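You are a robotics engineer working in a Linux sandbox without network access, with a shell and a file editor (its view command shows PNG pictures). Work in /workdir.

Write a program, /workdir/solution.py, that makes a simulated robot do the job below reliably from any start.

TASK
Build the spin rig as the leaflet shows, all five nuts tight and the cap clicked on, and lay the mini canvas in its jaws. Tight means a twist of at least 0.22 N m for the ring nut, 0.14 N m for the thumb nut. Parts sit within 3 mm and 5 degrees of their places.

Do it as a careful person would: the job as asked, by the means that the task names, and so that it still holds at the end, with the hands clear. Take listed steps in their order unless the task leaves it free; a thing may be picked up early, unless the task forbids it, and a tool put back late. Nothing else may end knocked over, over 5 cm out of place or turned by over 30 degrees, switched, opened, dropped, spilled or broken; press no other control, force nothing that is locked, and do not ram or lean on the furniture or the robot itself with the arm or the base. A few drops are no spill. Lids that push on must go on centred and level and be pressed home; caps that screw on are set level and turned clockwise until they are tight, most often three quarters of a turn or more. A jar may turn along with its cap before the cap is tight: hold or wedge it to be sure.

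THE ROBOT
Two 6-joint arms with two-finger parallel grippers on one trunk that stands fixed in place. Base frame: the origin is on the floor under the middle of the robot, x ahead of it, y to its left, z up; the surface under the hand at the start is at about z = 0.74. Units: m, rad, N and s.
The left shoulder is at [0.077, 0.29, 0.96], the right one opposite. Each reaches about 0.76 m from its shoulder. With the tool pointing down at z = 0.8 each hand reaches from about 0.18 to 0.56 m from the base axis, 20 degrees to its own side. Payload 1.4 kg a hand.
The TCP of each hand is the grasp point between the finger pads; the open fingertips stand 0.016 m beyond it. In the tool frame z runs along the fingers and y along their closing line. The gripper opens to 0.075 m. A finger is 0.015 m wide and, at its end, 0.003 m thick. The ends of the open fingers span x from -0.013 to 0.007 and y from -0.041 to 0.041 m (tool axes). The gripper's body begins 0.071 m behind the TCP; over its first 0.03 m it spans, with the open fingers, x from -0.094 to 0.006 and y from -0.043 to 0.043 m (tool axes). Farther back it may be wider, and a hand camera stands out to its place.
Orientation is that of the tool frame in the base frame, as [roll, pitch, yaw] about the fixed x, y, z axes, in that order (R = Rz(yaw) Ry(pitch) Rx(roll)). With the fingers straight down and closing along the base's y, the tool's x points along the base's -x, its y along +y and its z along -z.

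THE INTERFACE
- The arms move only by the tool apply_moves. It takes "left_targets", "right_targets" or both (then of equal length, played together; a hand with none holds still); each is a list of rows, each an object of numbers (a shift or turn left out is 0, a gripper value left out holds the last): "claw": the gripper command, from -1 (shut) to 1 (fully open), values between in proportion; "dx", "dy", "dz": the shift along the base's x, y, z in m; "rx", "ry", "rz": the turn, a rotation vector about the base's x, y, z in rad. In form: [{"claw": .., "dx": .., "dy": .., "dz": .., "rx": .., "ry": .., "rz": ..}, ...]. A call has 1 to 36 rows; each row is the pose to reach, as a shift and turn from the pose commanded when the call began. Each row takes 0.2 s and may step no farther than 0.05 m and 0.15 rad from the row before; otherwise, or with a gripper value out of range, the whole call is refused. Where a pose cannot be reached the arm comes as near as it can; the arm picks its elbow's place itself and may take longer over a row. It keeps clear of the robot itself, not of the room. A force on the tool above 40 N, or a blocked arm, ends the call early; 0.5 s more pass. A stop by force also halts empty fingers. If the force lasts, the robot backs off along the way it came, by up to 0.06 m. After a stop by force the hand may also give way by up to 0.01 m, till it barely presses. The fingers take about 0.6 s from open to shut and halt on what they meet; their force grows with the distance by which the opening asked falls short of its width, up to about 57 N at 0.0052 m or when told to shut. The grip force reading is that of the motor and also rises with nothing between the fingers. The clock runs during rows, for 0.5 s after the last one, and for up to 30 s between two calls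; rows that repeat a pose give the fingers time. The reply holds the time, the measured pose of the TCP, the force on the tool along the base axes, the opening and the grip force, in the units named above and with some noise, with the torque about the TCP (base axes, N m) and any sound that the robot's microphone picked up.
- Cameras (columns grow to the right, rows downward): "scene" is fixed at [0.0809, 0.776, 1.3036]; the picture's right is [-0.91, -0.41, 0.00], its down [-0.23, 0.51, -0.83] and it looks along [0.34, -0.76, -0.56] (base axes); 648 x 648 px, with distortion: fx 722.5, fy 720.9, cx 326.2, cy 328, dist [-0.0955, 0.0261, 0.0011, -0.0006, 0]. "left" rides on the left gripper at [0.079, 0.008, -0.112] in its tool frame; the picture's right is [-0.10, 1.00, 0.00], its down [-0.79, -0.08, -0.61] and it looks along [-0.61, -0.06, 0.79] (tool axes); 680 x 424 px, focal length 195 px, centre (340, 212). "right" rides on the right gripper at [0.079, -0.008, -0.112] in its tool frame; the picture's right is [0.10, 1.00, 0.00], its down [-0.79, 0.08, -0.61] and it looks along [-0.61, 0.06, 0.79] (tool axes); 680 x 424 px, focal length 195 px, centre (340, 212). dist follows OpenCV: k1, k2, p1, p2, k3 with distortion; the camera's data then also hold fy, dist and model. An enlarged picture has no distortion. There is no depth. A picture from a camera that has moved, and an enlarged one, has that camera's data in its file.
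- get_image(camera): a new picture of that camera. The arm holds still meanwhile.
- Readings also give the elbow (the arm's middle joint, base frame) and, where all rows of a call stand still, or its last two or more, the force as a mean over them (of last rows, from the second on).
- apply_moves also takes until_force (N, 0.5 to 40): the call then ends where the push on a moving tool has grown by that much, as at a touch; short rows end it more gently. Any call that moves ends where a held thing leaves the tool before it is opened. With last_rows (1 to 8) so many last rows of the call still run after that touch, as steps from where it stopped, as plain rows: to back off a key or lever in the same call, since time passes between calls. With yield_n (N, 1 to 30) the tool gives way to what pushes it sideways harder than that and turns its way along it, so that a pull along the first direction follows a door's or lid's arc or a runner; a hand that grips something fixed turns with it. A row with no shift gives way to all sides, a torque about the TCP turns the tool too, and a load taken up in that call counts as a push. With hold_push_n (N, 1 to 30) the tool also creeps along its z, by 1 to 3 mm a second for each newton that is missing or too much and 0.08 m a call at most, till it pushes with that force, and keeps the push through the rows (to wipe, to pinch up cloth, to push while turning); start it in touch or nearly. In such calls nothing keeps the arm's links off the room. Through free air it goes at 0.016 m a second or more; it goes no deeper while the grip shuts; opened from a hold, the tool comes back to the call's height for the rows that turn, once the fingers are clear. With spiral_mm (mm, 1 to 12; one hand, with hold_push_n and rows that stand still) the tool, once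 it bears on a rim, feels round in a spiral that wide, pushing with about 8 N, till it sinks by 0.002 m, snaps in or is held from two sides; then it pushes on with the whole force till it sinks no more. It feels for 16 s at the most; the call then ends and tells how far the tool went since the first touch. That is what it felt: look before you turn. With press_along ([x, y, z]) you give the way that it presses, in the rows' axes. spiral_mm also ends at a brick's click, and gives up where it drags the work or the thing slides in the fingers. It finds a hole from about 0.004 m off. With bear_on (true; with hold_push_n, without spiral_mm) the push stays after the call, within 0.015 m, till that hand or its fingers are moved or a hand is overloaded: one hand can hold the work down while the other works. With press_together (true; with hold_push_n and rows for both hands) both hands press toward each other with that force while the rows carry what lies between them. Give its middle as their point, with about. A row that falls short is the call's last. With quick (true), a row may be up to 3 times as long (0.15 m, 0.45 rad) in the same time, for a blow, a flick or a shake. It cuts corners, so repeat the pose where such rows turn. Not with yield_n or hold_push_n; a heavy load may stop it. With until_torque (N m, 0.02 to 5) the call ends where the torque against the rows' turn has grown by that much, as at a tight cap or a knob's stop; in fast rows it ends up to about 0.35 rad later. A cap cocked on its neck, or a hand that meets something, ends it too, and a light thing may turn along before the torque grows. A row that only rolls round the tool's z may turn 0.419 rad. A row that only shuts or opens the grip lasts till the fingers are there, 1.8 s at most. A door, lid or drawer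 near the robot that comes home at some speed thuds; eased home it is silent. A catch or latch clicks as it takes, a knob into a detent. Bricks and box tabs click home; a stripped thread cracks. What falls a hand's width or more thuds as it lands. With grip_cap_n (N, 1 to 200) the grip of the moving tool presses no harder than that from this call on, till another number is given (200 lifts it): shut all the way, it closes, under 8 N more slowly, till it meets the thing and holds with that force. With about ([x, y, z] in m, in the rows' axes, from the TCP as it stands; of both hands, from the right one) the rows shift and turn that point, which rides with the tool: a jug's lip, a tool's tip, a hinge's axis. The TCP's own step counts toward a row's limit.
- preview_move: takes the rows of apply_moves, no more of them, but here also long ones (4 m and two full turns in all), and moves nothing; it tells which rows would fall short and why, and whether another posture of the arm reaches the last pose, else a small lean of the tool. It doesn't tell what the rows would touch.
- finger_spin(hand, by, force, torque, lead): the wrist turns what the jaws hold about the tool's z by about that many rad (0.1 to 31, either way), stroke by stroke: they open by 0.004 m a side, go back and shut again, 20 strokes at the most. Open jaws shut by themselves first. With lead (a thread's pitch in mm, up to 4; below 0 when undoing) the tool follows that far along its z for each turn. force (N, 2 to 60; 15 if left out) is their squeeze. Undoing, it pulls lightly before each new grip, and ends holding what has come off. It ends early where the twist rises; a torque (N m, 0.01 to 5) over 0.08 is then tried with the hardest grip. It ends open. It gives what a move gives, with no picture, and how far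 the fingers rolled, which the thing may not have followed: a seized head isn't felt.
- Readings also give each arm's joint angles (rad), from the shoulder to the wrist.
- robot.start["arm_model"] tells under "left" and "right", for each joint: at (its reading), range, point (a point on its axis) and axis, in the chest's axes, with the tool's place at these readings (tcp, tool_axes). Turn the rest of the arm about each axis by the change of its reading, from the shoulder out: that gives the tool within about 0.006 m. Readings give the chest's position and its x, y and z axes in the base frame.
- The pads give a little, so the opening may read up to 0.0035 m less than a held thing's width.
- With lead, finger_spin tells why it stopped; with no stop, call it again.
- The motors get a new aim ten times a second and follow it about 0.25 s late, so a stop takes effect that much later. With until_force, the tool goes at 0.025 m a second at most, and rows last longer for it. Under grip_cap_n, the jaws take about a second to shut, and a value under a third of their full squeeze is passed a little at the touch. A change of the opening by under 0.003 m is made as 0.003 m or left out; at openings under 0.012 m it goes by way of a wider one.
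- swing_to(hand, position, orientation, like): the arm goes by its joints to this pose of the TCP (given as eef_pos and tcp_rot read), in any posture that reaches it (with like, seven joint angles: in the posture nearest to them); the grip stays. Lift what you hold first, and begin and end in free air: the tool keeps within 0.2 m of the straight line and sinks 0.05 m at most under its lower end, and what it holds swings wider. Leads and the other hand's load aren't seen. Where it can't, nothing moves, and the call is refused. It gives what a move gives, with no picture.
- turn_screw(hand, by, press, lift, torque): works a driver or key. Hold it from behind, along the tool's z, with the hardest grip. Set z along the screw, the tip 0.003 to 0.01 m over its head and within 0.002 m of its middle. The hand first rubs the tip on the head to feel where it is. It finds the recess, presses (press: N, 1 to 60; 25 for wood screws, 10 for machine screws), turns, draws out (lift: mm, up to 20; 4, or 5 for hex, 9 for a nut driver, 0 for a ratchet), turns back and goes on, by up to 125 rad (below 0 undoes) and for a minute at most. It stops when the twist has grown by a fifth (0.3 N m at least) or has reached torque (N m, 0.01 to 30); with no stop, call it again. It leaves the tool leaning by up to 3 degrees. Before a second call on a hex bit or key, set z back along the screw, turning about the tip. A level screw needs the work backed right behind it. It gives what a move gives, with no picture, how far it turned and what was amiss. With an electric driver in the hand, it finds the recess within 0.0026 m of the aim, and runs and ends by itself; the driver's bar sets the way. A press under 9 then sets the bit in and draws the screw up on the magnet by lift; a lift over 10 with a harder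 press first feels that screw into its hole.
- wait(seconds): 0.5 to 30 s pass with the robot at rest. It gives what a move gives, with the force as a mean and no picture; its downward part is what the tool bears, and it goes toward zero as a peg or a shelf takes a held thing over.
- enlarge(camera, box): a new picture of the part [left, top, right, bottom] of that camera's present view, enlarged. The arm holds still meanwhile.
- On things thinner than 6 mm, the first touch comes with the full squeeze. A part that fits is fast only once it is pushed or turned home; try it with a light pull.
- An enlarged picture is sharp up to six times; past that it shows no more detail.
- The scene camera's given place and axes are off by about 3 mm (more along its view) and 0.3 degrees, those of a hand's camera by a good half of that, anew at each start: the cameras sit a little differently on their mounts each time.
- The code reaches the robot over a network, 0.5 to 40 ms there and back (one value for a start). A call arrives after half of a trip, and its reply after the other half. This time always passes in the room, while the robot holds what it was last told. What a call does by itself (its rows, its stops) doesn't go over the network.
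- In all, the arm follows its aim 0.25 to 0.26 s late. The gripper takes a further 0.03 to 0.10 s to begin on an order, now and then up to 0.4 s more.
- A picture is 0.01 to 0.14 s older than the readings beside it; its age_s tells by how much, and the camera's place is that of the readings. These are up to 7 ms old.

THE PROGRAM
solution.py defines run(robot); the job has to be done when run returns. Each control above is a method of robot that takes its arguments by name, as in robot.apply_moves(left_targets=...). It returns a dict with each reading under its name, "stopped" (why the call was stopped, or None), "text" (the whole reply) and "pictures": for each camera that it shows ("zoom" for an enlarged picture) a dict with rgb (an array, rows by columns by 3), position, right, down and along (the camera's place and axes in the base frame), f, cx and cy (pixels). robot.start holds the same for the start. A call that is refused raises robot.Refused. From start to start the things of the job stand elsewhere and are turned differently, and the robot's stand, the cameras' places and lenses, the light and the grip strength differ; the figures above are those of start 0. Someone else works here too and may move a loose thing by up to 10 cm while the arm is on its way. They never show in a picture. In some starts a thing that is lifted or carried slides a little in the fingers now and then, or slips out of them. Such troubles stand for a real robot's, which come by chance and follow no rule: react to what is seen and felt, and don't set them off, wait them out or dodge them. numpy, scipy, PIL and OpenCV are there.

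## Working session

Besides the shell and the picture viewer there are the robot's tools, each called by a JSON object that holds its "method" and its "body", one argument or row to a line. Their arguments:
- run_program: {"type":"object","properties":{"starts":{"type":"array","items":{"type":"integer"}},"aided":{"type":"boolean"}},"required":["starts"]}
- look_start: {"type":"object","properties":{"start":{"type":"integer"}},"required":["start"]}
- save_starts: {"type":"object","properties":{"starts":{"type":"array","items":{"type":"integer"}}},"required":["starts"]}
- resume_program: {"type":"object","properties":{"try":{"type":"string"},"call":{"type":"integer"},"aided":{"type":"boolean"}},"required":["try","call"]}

Start 0 reads:
time_s: 0.0
left_eef_pos: [0.3058, 0.1307, 0.9863]
left_tcp_rot: [-3.134, -0.003, 3.129]
left_ft_force: [0.1, 0.0, -0.3]
left_torque: [0.0, -0.02, 0.0]
left_opening: 0.075
left_grasp_force: 0.1
left_joint angles: [0.527, 0.243, 0.0, 1.529, 1.37, 1.562, 0.515]
left_elbow: [0.1319, 0.2581, 1.216]
right_eef_pos: [0.3092, -0.1197, 0.9863]
right_tcp_rot: [3.133, -0.006, -3.128]
right_ft_force: [0.8, 0.7, -0.6]
right_torque: [0.03, -0.03, 0.0]
right_opening: 0.075
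right_grasp_force: 0.0
right_joint angles: [0.548, 0.279, 0.0, 1.482, 1.381, 1.56, 0.536]
right_elbow: [0.1389, -0.252, 1.214]
chest position: [-0.0002, -0.0, 0.96]
chest axes: [[1.0, 0.0, 0.0], [0.0, 1.0, 0.0], [0.0, 0.0, 1.0]]
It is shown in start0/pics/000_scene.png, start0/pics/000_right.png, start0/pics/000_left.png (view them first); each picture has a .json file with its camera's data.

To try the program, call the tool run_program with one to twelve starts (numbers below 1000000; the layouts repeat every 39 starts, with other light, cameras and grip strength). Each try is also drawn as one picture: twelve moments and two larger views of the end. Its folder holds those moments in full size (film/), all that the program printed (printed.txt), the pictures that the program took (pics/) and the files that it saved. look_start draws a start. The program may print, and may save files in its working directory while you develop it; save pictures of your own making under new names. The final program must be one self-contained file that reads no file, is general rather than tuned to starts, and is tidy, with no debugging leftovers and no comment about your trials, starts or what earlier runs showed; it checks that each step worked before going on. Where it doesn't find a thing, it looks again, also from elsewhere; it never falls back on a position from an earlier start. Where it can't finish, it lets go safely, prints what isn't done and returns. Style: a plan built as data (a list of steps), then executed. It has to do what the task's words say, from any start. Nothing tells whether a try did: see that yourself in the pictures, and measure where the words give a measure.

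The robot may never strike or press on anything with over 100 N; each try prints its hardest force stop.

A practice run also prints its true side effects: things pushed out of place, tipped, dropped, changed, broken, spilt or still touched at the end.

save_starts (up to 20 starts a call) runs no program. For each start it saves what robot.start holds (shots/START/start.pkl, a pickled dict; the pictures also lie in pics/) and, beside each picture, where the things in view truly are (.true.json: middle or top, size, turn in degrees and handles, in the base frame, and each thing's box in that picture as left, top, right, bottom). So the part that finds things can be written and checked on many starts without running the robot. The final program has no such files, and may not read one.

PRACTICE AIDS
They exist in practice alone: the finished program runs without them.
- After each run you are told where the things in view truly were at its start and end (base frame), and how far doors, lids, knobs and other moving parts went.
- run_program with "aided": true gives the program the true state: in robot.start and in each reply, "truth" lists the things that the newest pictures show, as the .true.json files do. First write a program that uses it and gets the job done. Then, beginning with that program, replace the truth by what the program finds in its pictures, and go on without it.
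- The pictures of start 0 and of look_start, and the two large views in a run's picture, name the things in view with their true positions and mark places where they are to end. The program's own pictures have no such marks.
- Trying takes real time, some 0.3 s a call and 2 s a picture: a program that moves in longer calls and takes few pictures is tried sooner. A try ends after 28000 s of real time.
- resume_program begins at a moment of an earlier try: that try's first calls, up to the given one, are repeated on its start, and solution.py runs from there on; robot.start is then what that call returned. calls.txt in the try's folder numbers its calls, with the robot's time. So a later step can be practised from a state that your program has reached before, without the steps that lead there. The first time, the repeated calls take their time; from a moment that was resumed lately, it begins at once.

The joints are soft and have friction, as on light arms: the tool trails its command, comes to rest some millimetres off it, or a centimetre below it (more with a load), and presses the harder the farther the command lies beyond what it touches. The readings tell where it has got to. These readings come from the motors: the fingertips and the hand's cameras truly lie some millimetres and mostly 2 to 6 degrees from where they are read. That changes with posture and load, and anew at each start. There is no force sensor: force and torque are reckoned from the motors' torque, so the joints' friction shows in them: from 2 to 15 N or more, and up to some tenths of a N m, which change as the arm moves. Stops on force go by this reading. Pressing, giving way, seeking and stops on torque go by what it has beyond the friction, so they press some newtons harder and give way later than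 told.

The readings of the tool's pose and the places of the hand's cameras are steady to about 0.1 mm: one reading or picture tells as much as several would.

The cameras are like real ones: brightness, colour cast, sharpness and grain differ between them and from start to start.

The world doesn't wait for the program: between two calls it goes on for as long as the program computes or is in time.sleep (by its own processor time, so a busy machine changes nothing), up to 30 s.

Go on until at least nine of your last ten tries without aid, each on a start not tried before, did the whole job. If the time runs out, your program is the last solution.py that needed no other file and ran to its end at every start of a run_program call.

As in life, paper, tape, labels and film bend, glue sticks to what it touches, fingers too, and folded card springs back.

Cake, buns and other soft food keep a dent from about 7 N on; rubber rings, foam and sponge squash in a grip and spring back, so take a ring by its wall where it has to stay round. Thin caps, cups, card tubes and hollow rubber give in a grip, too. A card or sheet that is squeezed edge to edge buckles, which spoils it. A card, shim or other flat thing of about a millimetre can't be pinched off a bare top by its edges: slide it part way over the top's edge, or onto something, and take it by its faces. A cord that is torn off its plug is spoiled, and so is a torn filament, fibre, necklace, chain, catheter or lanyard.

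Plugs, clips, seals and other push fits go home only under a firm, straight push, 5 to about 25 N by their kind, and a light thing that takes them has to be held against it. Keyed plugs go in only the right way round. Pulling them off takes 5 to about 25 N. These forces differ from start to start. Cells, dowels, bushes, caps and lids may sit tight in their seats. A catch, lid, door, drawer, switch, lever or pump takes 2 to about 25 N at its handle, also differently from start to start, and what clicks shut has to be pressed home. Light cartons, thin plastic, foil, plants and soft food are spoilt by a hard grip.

```bash
cd /workdir; ls -laR . | head -50; nproc; free -g; python3 -c "import numpy, scipy, cv2, PIL; print(numpy.__version__, scipy.__version__, cv2.__version__, PIL.__version__)"; cat start0/pics/*.json
```

```text
.:
total 16
drwxr-xr-x  4 agent agent 4096 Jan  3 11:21 .
drwxr-xr-x 22 root  root  4096 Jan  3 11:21 ..
drwxr-xr-x  2 agent agent 4096 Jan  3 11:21 pics
drwxr-xr-x  3 agent agent 4096 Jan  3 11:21 start0

./pics:
total 8
drwxr-xr-x 2 agent agent 4096 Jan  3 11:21 .
drwxr-xr-x 4 agent agent 4096 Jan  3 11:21 ..

./start0:
total 12
drwxr-xr-x 3 agent agent 4096 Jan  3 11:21 .
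drwxr-xr-x 4 agent agent 4096 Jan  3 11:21 ..
drwxr-xr-x 2 agent agent 4096 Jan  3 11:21 pics

./start0/pics:
total 1444
drwxr-xr-x 2 agent agent   4096 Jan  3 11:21 .
drwxr-xr-x 3 agent agent   4096 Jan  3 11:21 ..
-rw-r--r-- 1 agent agent    198 Jan  1  1970 000_left.json
-rw-r--r-- 1 agent agent 457993 Jan  1  1970 000_left.png
-rw-r--r-- 1 agent agent    199 Jan  1  1970 000_right.json
-rw-r--r-- 1 agent agent 448059 Jan  1  1970 000_right.png
-rw-r--r-- 1 agent agent    277 Jan  1  1970 000_scene.json
-rw-r--r-- 1 agent agent 548287 Jan  1  1970 000_scene.png
2
               total        used        free      shared  buff/cache   available
Mem:               3           0           3           0           0           3
Swap:              0           0           0
2.3.5 1.16.1 4.12.0 12.3.0
{"position": [0.2267, 0.1403, 1.0976], "right": [0.1096, 0.994, -0.0088], "down": [0.788, -0.0816, 0.6103], "along": [0.6058, -0.0738, -0.7922], "f": 195.1, "cx": 340.0, "cy": 212.0, "age_s": 0.047}{"position": [0.2309, -0.1294, 1.0996], "right": [-0.1105, 0.9938, 0.0083], "down": [0.7898, 0.0828, 0.6077], "along": [0.6033, 0.0738, -0.7941], "f": 195.1, "cx": 340.0, "cy": 212.0, "age_s": 0.028}{"position": [0.0809, 0.776, 1.3036], "right": [-0.9107, -0.4132, 0.0], "down": [-0.2307, 0.5086, -0.8295], "along": [0.3427, -0.7554, -0.5585], "f": 722.5, "cx": 326.2, "cy": 328.0, "fy": 720.9, "dist": [-0.0955, 0.0261, 0.0011, -0.0006, 0], "model": "radial", "age_s": 0.025}
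```

View /workdir/start0/pics/000_scene.png

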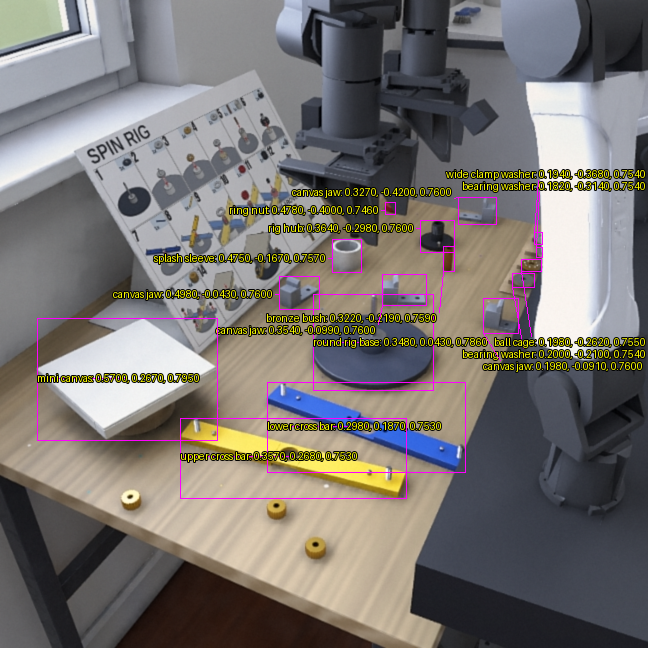

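View /workdir/start0/pics/000_right.png

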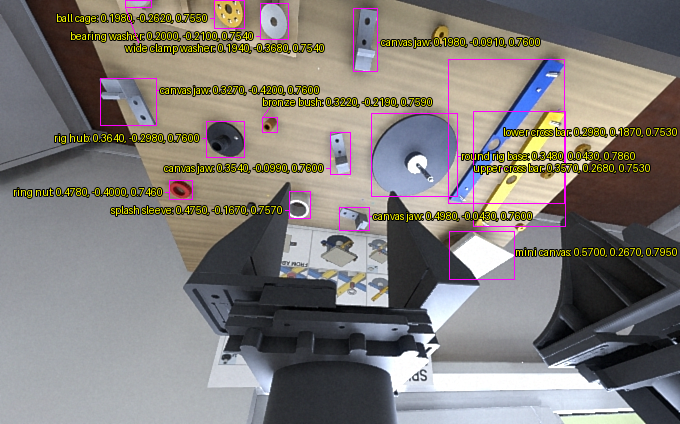

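View /workdir/start0/pics/000_left.png

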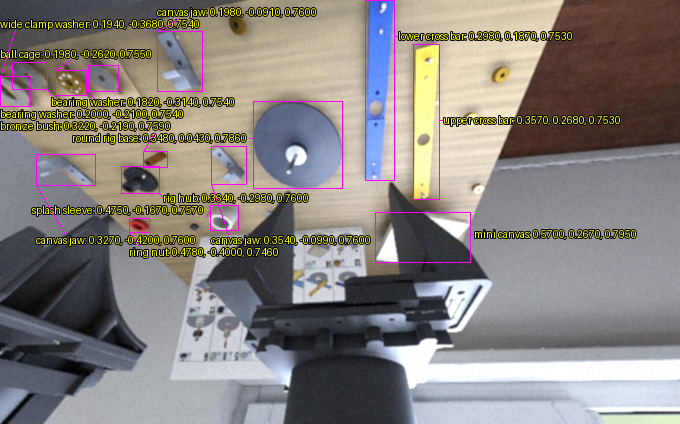

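{"method": "save_starts", "body": {
  "starts": [0,1,2,3,4,5,6,7,8,9,10,11,12,13,14,15,16,17,18,19]
}}

```text
shots/0: start.pkl, pics/000_scene.true.json, pics/000_right.true.json, pics/000_left.true.json
shots/1: start.pkl, pics/000_scene.true.json, pics/000_right.true.json, pics/000_left.true.json
shots/2: start.pkl, pics/000_scene.true.json, pics/000_right.true.json, pics/000_left.true.json
shots/3: start.pkl, pics/000_scene.true.json, pics/000_right.true.json, pics/000_left.true.json
shots/4: start.pkl, pics/000_scene.true.json, pics/000_right.true.json, pics/000_left.true.json
shots/5: start.pkl, pics/000_scene.true.json, pics/000_right.true.json, pics/000_left.true.json
shots/6: start.pkl, pics/000_scene.true.json, pics/000_right.true.json, pics/000_left.true.json
shots/7: start.pkl, pics/000_scene.true.json, pics/000_right.true.json, pics/000_left.true.json
shots/8: start.pkl, pics/000_scene.true.json, pics/000_right.true.json, pics/000_left.true.json
shots/9: start.pkl, pics/000_scene.true.json, pics/000_right.true.json, pics/000_left.true.json
shots/10: start.pkl, pics/000_scene.true.json, pics/000_right.true.json, pics/000_left.true.json
shots/11: start.pkl, pics/000_scene.true.json, pics/000_right.true.json, pics/000_left.true.json
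shots/12: start.pkl, pics/000_scene.true.json, pics/000_right.true.json, pics/000_left.true.json
shots/13: start.pkl, pics/000_scene.true.json, pics/000_right.true.json, pics/000_left.true.json
shots/14: start.pkl, pics/000_scene.true.json, pics/000_right.true.json, pics/000_left.true.json
shots/15: start.pkl, pics/000_scene.true.json, pics/000_right.true.json, pics/000_left.true.json
shots/16: start.pkl, pics/000_scene.true.json, pics/000_right.true.json, pics/000_left.true.json
shots/17: start.pkl, pics/000_scene.true.json, pics/000_right.true.json, pics/000_left.true.json
shots/18: start.pkl, pics/000_scene.true.json, pics/000_right.true.json, pics/000_left.true.json
shots/19: start.pkl, pics/000_scene.true.json, pics/000_right.true.json, pics/000_left.true.json
```

```bash
cd /workdir; cat > solution.py <<'EOF'
import numpy as np, pickle
from PIL import Image
def run(robot):
    s = robot.start
    print({k:(v if k not in ('pictures',) else None) for k,v in s.items()})
    print(dir(robot))
    for i,box in enumerate([[70,60,400,390],[70,110,200,240],[170,60,300,190],[120,180,250,310],[200,140,330,270],[150,250,280,380],[230,220,360,350]]):
        r = robot.enlarge(camera='scene', box=box)
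        print(r['text'])
        print({k:(v if k!='rgb' else v.shape) for k,v in r['pictures']['zoom'].items()})
EOF
```

```text
(no output)
```

{"method": "run_program", "body": {
  "starts": [0],
  "aided": true
}}

```text
start 0: the program ran to its end; ended at 0 s after 7 calls; force stops 0; side effects: none; picture: runs/002_start0/film.png
truly, at the start (base frame, m): round rig base middle [0.348, 0.043, 0.786], turned -86.0 degrees; bearing washer middle [0.2, -0.21, 0.754], turned 88.0 degrees; bearing washer middle [0.182, -0.314, 0.754], turned 91.0 degrees; ball cage middle [0.198, -0.262, 0.755], turned 88.0 degrees; splash sleeve middle [0.475, -0.167, 0.757], turned -113.0 degrees; bronze bush middle [0.322, -0.219, 0.759], turned -28.0 degrees; rig hub middle [0.364, -0.298, 0.76], turned -64.0 degrees; lower cross bar middle [0.298, 0.187, 0.753], turned -5.0 degrees; upper cross bar middle [0.357, 0.268, 0.753], turned 5.0 degrees; wide clamp washer middle [0.194, -0.368, 0.754], turned 88.0 degrees; canvas jaw middle [0.354, -0.099, 0.76], turned -158.0 degrees; canvas jaw middle [0.198, -0.091, 0.76], turned -177.0 degrees; canvas jaw middle [0.498, -0.043, 0.76], turned -104.0 degrees; canvas jaw middle [0.327, -0.42, 0.76], turned 8.0 degrees; mini canvas middle [0.57, 0.267, 0.795], turned -110.0 degrees; ring nut middle [0.478, -0.4, 0.746], turned 48.0 degrees
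truly, at the end (base frame, m): round rig base middle [0.348, 0.043, 0.786], turned -86.0 degrees; bearing washer middle [0.2, -0.21, 0.754], turned 88.0 degrees; bearing washer middle [0.182, -0.314, 0.754], turned 91.0 degrees; ball cage middle [0.198, -0.262, 0.755], turned 88.0 degrees; splash sleeve middle [0.475, -0.167, 0.757], turned -113.0 degrees; bronze bush middle [0.322, -0.219, 0.759], turned -28.0 degrees; rig hub middle [0.364, -0.298, 0.76], turned -64.0 degrees; lower cross bar middle [0.298, 0.187, 0.753], turned -5.0 degrees; upper cross bar middle [0.357, 0.268, 0.753], turned 5.0 degrees; wide clamp washer middle [0.194, -0.368, 0.754], turned 88.0 degrees; canvas jaw middle [0.354, -0.099, 0.76], turned -158.0 degrees; canvas jaw middle [0.198, -0.091, 0.76], turned -177.0 degrees; canvas jaw middle [0.498, -0.043, 0.76], turned -104.0 degrees; canvas jaw middle [0.327, -0.42, 0.76], turned 8.0 degrees; mini canvas middle [0.57, 0.267, 0.795], turned -110.0 degrees; ring nut middle [0.478, -0.4, 0.746], turned 48.0 degrees
, '__firstlineno__', '__format__', '__ge__', '__getattr__', '__getattribute__', '__getstate__', '__gt__', '__hash__', '__init__', '__init_subclass__', '__le__', '__lt__', '__module__', '__ne__', '__new__', '__reduce__', '__reduce_ex__', '__repr__', '__setattr__', '__sizeof__', '__static_attributes__', '__str__', '__subclasshook__', '__weakref__', '_answer', '_n', 'start']
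1.91 times; it has an f, cx and cy of its own
{'position': array([0.0809, 0.776 , 1.3036]), 'right': array([-0.9107, -0.4132,  0.    ]), 'down': array([-0.2307,  0.5086, -0.8295]), 'along': array([ 0.3427, -0.7554, -0.5585]), 'f': 1383.5, 'cx': 503.5, 'cy': 527.8, 'age_s': 0.032, 'rgb': (648, 648, 3)}
4.81 times; it has an f, cx and cy of its own
{'position': array([0.0809, 0.776 , 1.3036]), 'right': array([-0.9107, -0.4132,  0.    ]), 'down': array([-0.2307,  0.5086, -0.8295]), 'along': array([ 0.3427, -0.7554, -0.5585]), 'f': 3473.2, 'cx': 1256.9, 'cy': 1073.4, 'age_s': 0.018, 'rgb': (648, 648, 3)}
4.81 times; it has an f, cx and cy of its own
{'position': array([0.0809, 0.776 , 1.3036]), 'right': array([-0.9107, -0.4132,  0.    ]), 'down': array([-0.2307,  0.5086, -0.8295]), 'along': array([ 0.3427, -0.7554, -0.5585]), 'f': 3473.2, 'cx': 769.0, 'cy': 1315.5, 'age_s': 0.028, 'rgb': (648, 648, 3)}
4.90 times; it has an f, cx and cy of its own
{'position': array([0.0809, 0.776 , 1.3036]), 'right': array([-0.9107, -0.4132,  0.    ]), 'down': array([-0.2307,  0.5086, -0.8295]), 'along': array([ 0.3427, -0.7554, -0.5585]), 'f': 3538.1, 'cx': 1021.6, 'cy': 736.0, 'age_s': 0.025, 'rgb': (648, 648, 3)}
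4.90 times; it has an f, cx and cy of its own
{'position': array([0.0809, 0.776 , 1.3036]), 'right': array([-0.9107, -0.4132,  0.    ]), 'down': array([-0.2307,  0.5086, -0.8295]), 'along': array([ 0.3427, -0.7554, -0.5585]), 'f': 3542.7, 'cx': 626.8, 'cy': 933.0, 'age_s': 0.045, 'rgb': (648, 648, 3)}
4.94 times; it has an f, cx and cy of its own
{'position': array([0.0809, 0.776 , 1.3036]), 'right': array([-0.9107, -0.4132,  0.    ]), 'down': array([-0.2307,  0.5086, -0.8295]), 'along': array([ 0.3427, -0.7554, -0.5585]), 'f': 3570.3, 'cx': 876.2, 'cy': 389.2, 'age_s': 0.031, 'rgb': (648, 648, 3)}
4.95 times; it has an f, cx and cy of its own
{'position': array([0.0809, 0.776 , 1.3036]), 'right': array([-0.9107, -0.4132,  0.    ]), 'down': array([-0.2307,  0.5086, -0.8295]), 'along': array([ 0.3427, -0.7554, -0.5585]), 'f': 3579.6, 'cx': 479.2, 'cy': 538.5, 'age_s': 0.028, 'rgb': (648, 648, 3)}
```

```bash
cd /workdir; ls -R runs/002_start0; head -c 6000 runs/002_start0/printed.txt; echo; cat shots/0/pics/000_scene.true.json; cat runs/002_start0/calls.txt
```

```text
runs/002_start0:
calls.txt
film
film.png
pics
printed.txt
solution.py

runs/002_start0/film:
00_0s.png
01_0s.png
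02_0s.png
03_0s.png
04_0s.png
05_0s.png
06_0s.png
07_0s.png
08_0s.png
09_0s.png
10_0s.png
11_0s.png

runs/002_start0/pics:
000_left.json
000_left.png
000_right.json
000_right.png
000_scene.json
000_scene.png
001_zoom.json
001_zoom.png
002_zoom.json
002_zoom.png
003_zoom.json
003_zoom.png
004_zoom.json
004_zoom.png
005_zoom.json
005_zoom.png
006_zoom.json
006_zoom.png
007_zoom.json
007_zoom.png
{'stopped': None, 'text': 'time_s: 0.0\nleft_eef_pos: [0.3058, 0.1307, 0.9863]\nleft_tcp_rot: [-3.134, -0.003, 3.129]\nleft_ft_force: [0.1, 0.0, -0.3]\nleft_torque: [0.0, -0.02, 0.0]\nleft_opening: 0.075\nleft_grasp_force: 0.1\nleft_joint angles: [0.527, 0.243, 0.0, 1.529, 1.37, 1.562, 0.515]\nleft_elbow: [0.1319, 0.2581, 1.216]\nright_eef_pos: [0.3092, -0.1197, 0.9863]\nright_tcp_rot: [3.133, -0.006, -3.128]\nright_ft_force: [0.8, 0.7, -0.6]\nright_torque: [0.03, -0.03, 0.0]\nright_opening: 0.075\nright_grasp_force: 0.0\nright_joint angles: [0.548, 0.279, 0.0, 1.482, 1.381, 1.56, 0.536]\nright_elbow: [0.1389, -0.252, 1.214]\nchest position: [-0.0002, -0.0, 0.96]\nchest axes: [[1.0, 0.0, 0.0], [0.0, 1.0, 0.0], [0.0, 0.0, 1.0]]', 'time_s': 0.0, 'left_eef_pos': [0.3058, 0.1307, 0.9863], 'left_tcp_rot': [-3.134, -0.003, 3.129], 'left_ft_force': [0.1, 0.0, -0.3], 'left_torque': [0.0, -0.02, 0.0], 'left_opening': 0.075, 'left_grasp_force': 0.1, 'left_joint angles': [0.527, 0.243, 0.0, 1.529, 1.37, 1.562, 0.515], 'left_elbow': [0.1319, 0.2581, 1.216], 'right_eef_pos': [0.3092, -0.1197, 0.9863], 'right_tcp_rot': [3.133, -0.006, -3.128], 'right_ft_force': [0.8, 0.7, -0.6], 'right_torque': [0.03, -0.03, 0.0], 'right_opening': 0.075, 'right_grasp_force': 0.0, 'right_joint angles': [0.548, 0.279, 0.0, 1.482, 1.381, 1.56, 0.536], 'right_elbow': [0.1389, -0.252, 1.214], 'chest position': [-0.0002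, -0.0, 0.96], 'chest axes': [[1.0, 0.0, 0.0], [0.0, 1.0, 0.0], [0.0, 0.0, 1.0]], 'truth': [{'name': 'round rig base', 'centre': [0.348, 0.043, 0.786], 'size': [0.16, 0.16, 0.092], 'yaw': -86.0, 'tilt': 0, 'foot_top_z': [0.74, 0.832]}, {'name': 'bearing washer', 'centre': [0.2, -0.21, 0.754], 'size': [0.032, 0.032, 0.005], 'yaw': 88.0, 'tilt': 0, 'foot_top_z': [0.752, 0.757]}, {'name': 'bearing washer', 'centre': [0.182, -0.314, 0.754], 'size': [0.032, 0.032, 0.005], 'yaw': 91.0, 'tilt': 0, 'foot_top_z': [0.752, 0.757]}, {'name': 'ball cage', 'centre': [0.198, -0.262, 0.755], 'size': [0.032, 0.032, 0.006], 'yaw': 88.0, 'tilt': 0, 'foot_top_z': [0.752, 0.758]}, {'name': 'splash sleeve', 'centre': [0.475, -0.167, 0.757], 'size': [0.046, 0.046, 0.034], 'yaw': -113.0, 'tilt': 0, 'foot_top_z': [0.74, 0.774]}, {'name': 'bronze bush', 'centre': [0.322, -0.219, 0.759], 'size': [0.014, 0.014, 0.038], 'yaw': -28.0, 'tilt': 0, 'foot_top_z': [0.74, 0.778]}, {'name': 'rig hub', 'centre': [0.364, -0.298, 0.76], 'size': [0.058, 0.058, 0.039], 'yaw': -64.0, 'tilt': 0, 'foot_top_z': [0.74, 0.779]}, {'name': 'lower cross bar', 'centre': [0.298, 0.187, 0.753], 'size': [0.256, 0.03, 0.027], 'yaw': -5.0, 'tilt': 0, 'foot_top_z': [0.74, 0.767]}, {'name': 'upper cross bar', 'centre': [0.357, 0.268, 0.753], 'size': [0.256, 0.03, 0.027], 'yaw': 5.0, 'tilt': 0, 'foot_top_z': [0.74, 0.767]}, {'name': 'wide clamp washer', 'centre': [0.194, -0.368, 0.754], 'size': [0.04, 0.04, 0.004], 'yaw': 88.0, 'tilt': 0, 'foot_top_z': [0.752, 0.756]}, {'name': 'canvas jaw', 'centre': [0.354, -0.099, 0.76], 'size': [0.063, 0.022, 0.04], 'yaw': -158.0, 'tilt': 0, 'foot_top_z': [0.74, 0.78]}, {'name': 'canvas jaw', 'centre': [0.198, -0.091, 0.76], 'size': [0.063, 0.022, 0.04], 'yaw': -177.0, 'tilt': 0, 'foot_top_z':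 [0.74, 0.78]}, {'name': 'canvas jaw', 'centre': [0.498, -0.043, 0.76], 'size': [0.063, 0.022, 0.04], 'yaw': -104.0, 'tilt': 0, 'foot_top_z': [0.74, 0.78]}, {'name': 'canvas jaw', 'centre': [0.327, -0.42, 0.76], 'size': [0.063, 0.022, 0.04], 'yaw': 8.0, 'tilt': 0, 'foot_top_z': [0.74, 0.78]}, {'name': 'mini canvas', 'centre': [0.57, 0.267, 0.795], 'size': [0.15, 0.15, 0.016], 'yaw': -110.0, 'tilt': 0, 'foot_top_z': [0.787, 0.803]}, {'name': 'ring nut', 'centre': [0.478, -0.4, 0.746], 'size': [0.036, 0.036, 0.012], 'yaw': 48.0, 'tilt': 0, 'foot_top_z': [0.74, 0.752]}], 'pictures': None, 'arm_model': {'left': {'at': [0.52639, 0.24243, 0.0, 1.52838, 1.36973, 1.56242, 0.51435], 'range': [[-2.58309, 3.01942], [-1.53589, 2.05949], [0.0, 0.0], [0.03491, 3.05433], [-1.53589, 1.53589], [0.03491, 3.10669], [-2.05949, 2.05949]], 'point': [[0.06, 0.3, -0.0409], [0.0773, 0.2899, 0.0], [0.0773, 0.2899, 0.0], [0.1321, 0.2581, 0.2563], [0.35, 0.1315, 0.2664], [0.3842, 0.1116, 0.1925], [0.35, 0.1312, 0.1571]], 'axis': [[0.0, 0.0, -1.0], [0.5024, 0.8647, 0.0], [0.0, 0.0, 0.0], [0.5024, 0.8647, 0.0], [0.5024, 0.8647, 0.0], [0.8647, -0.5024, 0.0012], [0.0032, 0.0078, 1.0]], 'slides': [False, False, False, False, False, False, False], 'tcp': [0.3056, 0.1307, 0.0263], 'tool_axes': [[-0.9999, 0.0121, 0.0031], [0.012, 0.9999, -0.0078], [-0.0032, -0.0078, -1.0]]}, 'right': {'at': [0.54821, 0.2789, 0.0, 1.48231, 1.38125, 1.56085, 0.53512], 'range': [[-2.58309, 3.01942], [-1.53589, 2.05949], [0.0, 0.0], [0.03491, 3.05433], [-1.53589, 1.53589], [0.03491, 3.10669], [-2.05949, 2.05949]], 'point': [[0.06, -0.3, -0.0409], [0.0771, -0.2896, 0.0], [0.0771, -0.2896, 0.0], [0.1391, -0.2517, 0.2538], [0.3541, -0.1204, 0.2664], [0.3877, -0.0998, 0.1924], [0.3538, -0.1201, 0.1571]], 'axis': [[0.0, 0.0, 1.0],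 [-0.5212, 0.8534, 0.0], [0.0, 0.0, 0.0], [-0.5212, 0.8534, 0.0], [-0.5212, 0.8534, 0.0], [-0.8534, -0.5212, 0.0007], [-0.0058, 0.0081, -1.0]], 'slides': [False, False, False, False, False, False, False], 'tcp': [0.3091, -0.1197, 0.0263], 'tool_axes': [[-0.9999, -0.0133, 0.0057], [-0.0132, 0.9999, 0.0081], [-0.0058, 0.0081, -1.0]]}}}
['Refused', '__class__', '__copy__', '__deepcopy__', '__delattr__', '__dict__', '__dir__', '__doc__', '__eq__', '__firstlineno__', '__format__', '__ge__', '__getattr__', '__getattribute__', '__getstate__', '__gt__', '__hash__', '__init__', '__init_subclass__', '__le__', '__lt__', '__module__', '__ne__', '__new__', '__reduce__', '__reduce_ex__', '__repr__', '__setattr__', '__sizeof__', '__static_attributes__', '__str__', '__subclasshook__', '__weakref__', '_answer', '_n', 'start']
1.91 times; it has an f, cx and cy of its own
{'position': array([0.0809, 0.776 , 1.3036]), 'right': array([-0.9107, -0.4132,  0.    ]), 'down': array([-0.2307,  0.5086, -
{"time_s": 0.0, "things": [{"name": "round rig base", "centre": [0.348, 0.043, 0.786], "size": [0.16, 0.16, 0.092], "yaw": -86.0, "tilt": 0, "foot_top_z": [0.74, 0.832], "box": [313, 294, 433, 390]}, {"name": "bearing washer", "centre": [0.2, -0.21, 0.754], "size": [0.032, 0.032, 0.005], "yaw": 88.0, "tilt": 0, "foot_top_z": [0.752, 0.757], "box": [512, 273, 534, 287]}, {"name": "bearing washer", "centre": [0.182, -0.314, 0.754], "size": [0.032, 0.032, 0.005], "yaw": 91.0, "tilt": 0, "foot_top_z": [0.752, 0.757], "box": [536, 247, 542, 257]}, {"name": "ball cage", "centre": [0.198, -0.262, 0.755], "size": [0.032, 0.032, 0.006], "yaw": 88.0, "tilt": 0, "foot_top_z": [0.752, 0.758], "box": [521, 259, 541, 271]}, {"name": "splash sleeve", "centre": [0.475, -0.167, 0.757], "size": [0.046, 0.046, 0.034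], "yaw": -113.0, "tilt": 0, "foot_top_z": [0.74, 0.774], "box": [332, 239, 361, 272]}, {"name": "bronze bush", "centre": [0.322, -0.219, 0.759], "size": [0.014, 0.014, 0.038], "yaw": -28.0, "tilt": 0, "foot_top_z": [0.74, 0.778], "box": [443, 246, 454, 271]}, {"name": "rig hub", "centre": [0.364, -0.298, 0.76], "size": [0.058, 0.058, 0.039], "yaw": -64.0, "tilt": 0, "foot_top_z": [0.74, 0.779], "box": [420, 220, 454, 252]}, {"name": "lower cross bar", "centre": [0.298, 0.187, 0.753], "size": [0.256, 0.03, 0.027], "yaw": -5.0, "tilt": 0, "foot_top_z": [0.74, 0.767], "box": [267, 382, 465, 472]}, {"name": "upper cross bar", "centre": [0.357, 0.268, 0.753], "size": [0.256, 0.03, 0.027], "yaw": 5.0, "tilt": 0, "foot_top_z": [0.74, 0.767], "box": [180, 418, 406, 498]}, {"name": "wide clamp washer", "centre": [0.194, -0.368, 0.754], "size": [0.04, 0.04, 0.004], "yaw": 88.0, "tilt": 0, "foot_top_z": [0.752, 0.756], "box": [534, 232, 542, 244]}, {"name": "canvas jaw", "centre": [0.354, -0.099, 0.76], "size": [0.063, 0.022, 0.04], "yaw": -158.0, "tilt": 0, "foot_top_z": [0.74, 0.78], "box": [382, 274, 426, 305]}, {"name": "canvas jaw", "centre": [0.198, -0.091, 0.76], "size": [0.063, 0.022, 0.04], "yaw": -177.0, "tilt": 0, "foot_top_z": [0.74, 0.78], "box": [483, 298, 518, 333]}, {"name": "canvas jaw", "centre": [0.498, -0.043, 0.76], "size": [0.063, 0.022, 0.04], "yaw": -104.0, "tilt": 0, "foot_top_z": [0.74, 0.78], "box": [279, 276, 319, 309]}, {"name": "canvas jaw", "centre": [0.327, -0.42, 0.76], "size": [0.063, 0.022, 0.04], "yaw": 8.0, "tilt": 0, "foot_top_z": [0.74, 0.78], "box": [458, 197, 496, 224]}, {"name": "mini canvas", "centre": [0.57, 0.267, 0.795], "size": [0.15, 0.15, 0.016], "yaw": -110.0, "tilt": 0, "foot_top_z": [0.787, 0.803], "box": [37, 318, 217, 440]}, {"name":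 "ring nut", "centre": [0.478, -0.4, 0.746], "size": [0.036, 0.036, 0.012], "yaw": 48.0, "tilt": 0, "foot_top_z": [0.74, 0.752], "box": [385, 202, 395, 214]}]}1 0.0 s enlarge
2 0.1 s enlarge
3 0.1 s enlarge
4 0.1 s enlarge
5 0.1 s enlarge
6 0.1 s enlarge
7 0.2 s enlarge
```

View /workdir/runs/002_start0/pics/001_zoom.png

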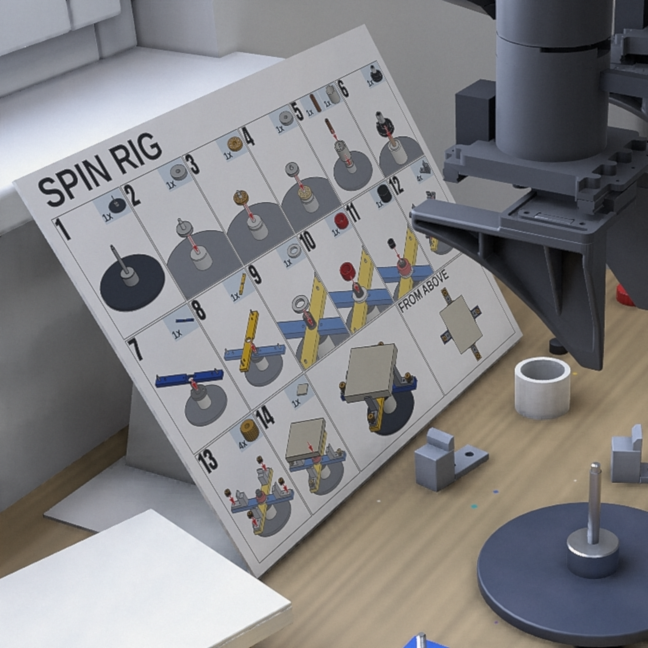

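View /workdir/runs/002_start0/film.png

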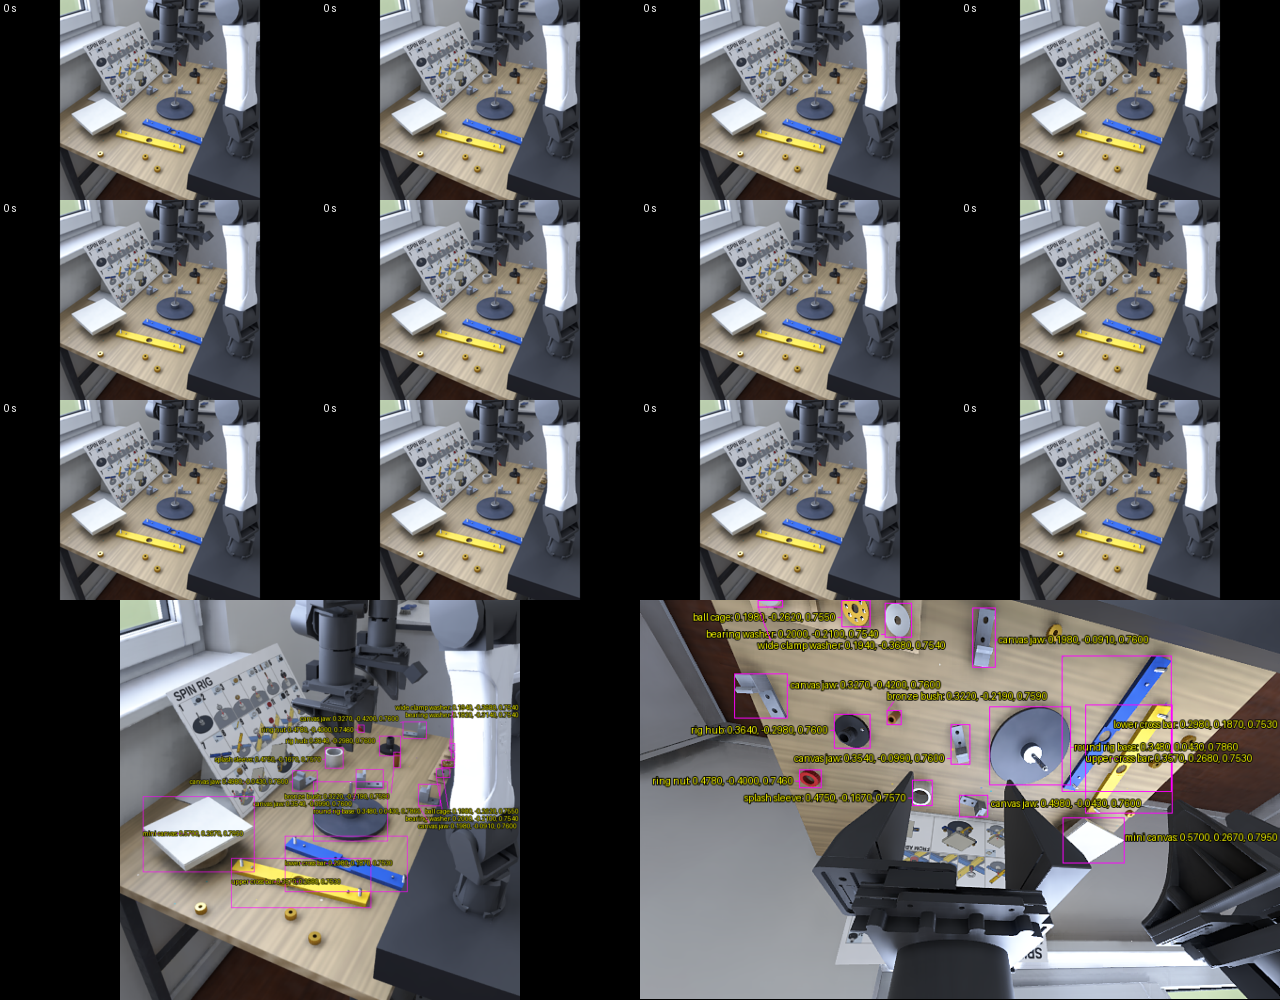

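View /workdir/runs/002_start0/pics/003_zoom.png

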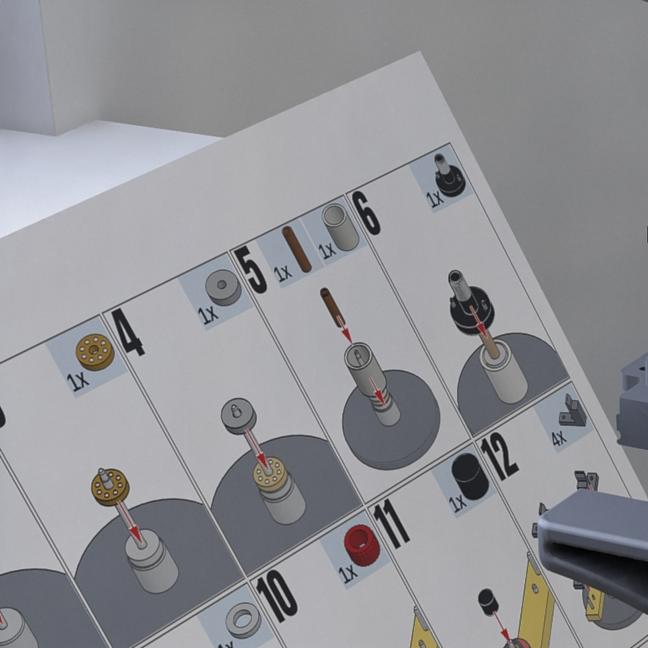

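```bash
cd /workdir; cat > solution.py <<'EOF'
import numpy as np, pickle
from PIL import Image
def run(robot):
    rows=[dict(dx=-0.01*i,dy=0.02*i,dz=0.012*i) for i in range(1,9)]
    rowsr=[dict(dx=0.0,dy=-0.02*i,dz=0.012*i) for i in range(1,9)]
    r=robot.apply_moves(left_targets=[dict(dz=0.015*i) for i in range(1,9)],right_targets=[dict(dz=0.015*i) for i in range(1,9)])
    print(r['text'])
    print(r['pictures'].keys())
    robot.get_image(camera='scene')
    for x in range(70,330,95):
        for y in range(60,350,95):
            r = robot.enlarge(camera='scene', box=[x,y,x+108,y+108])
    for c in [(373,340),(300,290),(403,290),(347,255),(440,245),(500,310),(520,270),(300,400),(370,425),(440,450),(210,435),(290,460),(380,480),(130,500),(295,530),(120,410),(390,210)]:
        r = robot.enlarge(camera='scene', box=[c[0]-54,c[1]-54,c[0]+54,c[1]+54])
EOF
```

```text
(no output)
```

{"method": "run_program", "body": {
  "starts": [0],
  "aided": true
}}

```text
start 0: the program ran to its end; ended at 2 s after 31 calls; force stops 0; side effects: none; picture: runs/003_start0/film.png
truly, at the start (base frame, m): round rig base middle [0.348, 0.043, 0.786], turned -86.0 degrees; bearing washer middle [0.2, -0.21, 0.754], turned 88.0 degrees; bearing washer middle [0.182, -0.314, 0.754], turned 91.0 degrees; ball cage middle [0.198, -0.262, 0.755], turned 88.0 degrees; splash sleeve middle [0.475, -0.167, 0.757], turned -113.0 degrees; bronze bush middle [0.322, -0.219, 0.759], turned -28.0 degrees; rig hub middle [0.364, -0.298, 0.76], turned -64.0 degrees; lower cross bar middle [0.298, 0.187, 0.753], turned -5.0 degrees; upper cross bar middle [0.357, 0.268, 0.753], turned 5.0 degrees; wide clamp washer middle [0.194, -0.368, 0.754], turned 88.0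 degrees; canvas jaw middle [0.354, -0.099, 0.76], turned -158.0 degrees; canvas jaw middle [0.198, -0.091, 0.76], turned -177.0 degrees; canvas jaw middle [0.498, -0.043, 0.76], turned -104.0 degrees; canvas jaw middle [0.327, -0.42, 0.76], turned 8.0 degrees; mini canvas middle [0.57, 0.267, 0.795], turned -110.0 degrees; ring nut middle [0.478, -0.4, 0.746], turned 48.0 degrees
truly, at the end (base frame, m): round rig base middle [0.348, 0.043, 0.786], turned -86.0 degrees; bearing washer middle [0.2, -0.21, 0.754], turned 88.0 degrees; bearing washer middle [0.182, -0.314, 0.754], turned 91.0 degrees; ball cage middle [0.198, -0.262, 0.755], turned 88.0 degrees; splash sleeve middle [0.475, -0.167, 0.757], turned -113.0 degrees; bronze bush middle [0.322, -0.219, 0.759], turned -28.0 degrees; rig hub middle [0.364, -0.298, 0.76], turned -64.0 degrees; lower cross bar middle [0.298, 0.187, 0.753], turned -5.0 degrees; upper cross bar middle [0.357, 0.268, 0.753], turned 5.0 degrees; wide clamp washer middle [0.194, -0.368, 0.754], turned 88.0 degrees; canvas jaw middle [0.354, -0.099, 0.76], turned -158.0 degrees; canvas jaw middle [0.198, -0.091, 0.76], turned -177.0 degrees; canvas jaw middle [0.498, -0.043, 0.76], turned -104.0 degrees; canvas jaw middle [0.327, -0.42, 0.76], turned 8.0 degrees; mini canvas middle [0.57, 0.267, 0.795], turned -110.0 degrees; ring nut middle [0.478, -0.4, 0.746], turned 48.0 degrees
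time_s: 1.1
left_eef_pos: [0.3058, 0.1309, 1.0265]
left_tcp_rot: [-3.124, 0.014, 3.13]
left_ft_force: [-4.3, 2.5, -3.2]
left_torque: [-0.06, -0.03, 0.0]
left_opening: 0.075
left_grasp_force: 0.1
left_joint angles: [0.525, 0.244, 0.0, 1.363, 1.513, 1.562, 0.513]
left_elbow: [0.1319, 0.2581, 1.216]
left hand out of reach, approached as far as the arm can: row 3 (row 3: joint 4 at its end (1 is at the shoulder); short by 0.005 m and 0.0 rad)
right_eef_pos: [0.3091, -0.1198, 1.0244]
right_tcp_rot: [3.124, 0.01, -3.128]
right_ft_force: [-5.0, -2.9, -3.8]
right_torque: [0.0, -0.07, 0.01]
right_opening: 0.075
right_grasp_force: 0.1
right_joint angles: [0.548, 0.281, 0.0, 1.325, 1.518, 1.56, 0.534]
right_elbow: [0.14, -0.251, 1.2139]
right hand out of reach, approached as far as the arm can: row 3 (row 3: joint 4 at its end (1 is at the shoulder); short by 0.009 m and 0.0 rad)
left joints allow a turn about the tool's z of: [2.618, -1.571]
right joints allow a turn about the tool's z of: [1.571, -2.793]
chest position: [-0.0002, -0.0, 0.96]
chest axes: [[1.0, 0.0, 0.0], [0.0, 1.0, 0.0], [0.0, 0.0, 1.0]]
dict_keys([])
```

```bash
cd /workdir; mkdir -p tools out; cat > tools/rect.py <<'EOF'
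import json,glob,numpy as np,cv2
d='runs/003_start0/pics/'
fs=sorted(glob.glob(d+'*_zoom.png'))
print(len(fs))
# undistorted canvas
c1=json.load(open('runs/002_start0/pics/001_zoom.json'))
corn=np.array([[13,181],[364,24],[523,337],[257,577]],float)
n=(corn-[c1['cx'],c1['cy']])/c1['f']
W,H=2100,1485
Hm=cv2.getPerspectiveTransform(np.float32([[0,0],[W,0],[W,H],[0,H]]),np.float32(n))
out=np.zeros((H,W,3),np.uint8)
for f in fs[:12]:
    c=json.load(open(f[:-4]+'.json'));im=cv2.imread(f)
    K=np.array([[c['f'],0,c['cx']],[0,c['f'],c['cy']],[0,0,1]])
    w=cv2.warpPerspective(im,K@Hm,(W,H),flags=cv2.WARP_INVERSE_MAP|cv2.INTER_CUBIC)
    m=cv2.warpPerspective(np.ones(im.shape[:2],np.uint8),K@Hm,(W,H),flags=cv2.WARP_INVERSE_MAP|cv2.INTER_NEAREST)
    m=cv2.erode(m,np.ones((7,7)))
    out[m>0]=w[m>0]
cv2.imwrite('out/leaf.png',out)
cv2.imwrite('out/leaf_a.png',out[150:1080,:1050]);cv2.imwrite('out/leaf_b.png',out[150:1080,1050:]);cv2.imwrite('out/leaf_c.png',cv2.resize(out[1000:,:800],None,fx=1.6,fy=1.6));cv2.imwrite('out/leaf_d.png',out[1000:,700:])
ims=[cv2.imread(f) for f in fs[12:]]
ims.append(np.zeros_like(ims[0]))
for k in range(3):
    s=ims[6*k:6*k+6]
    cv2.imwrite(f'out/parts{k}.png',np.vstack([np.hstack(s[:3]),np.hstack(s[3:])]))
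EOF
python3 tools/rect.py
```

```text
29
```

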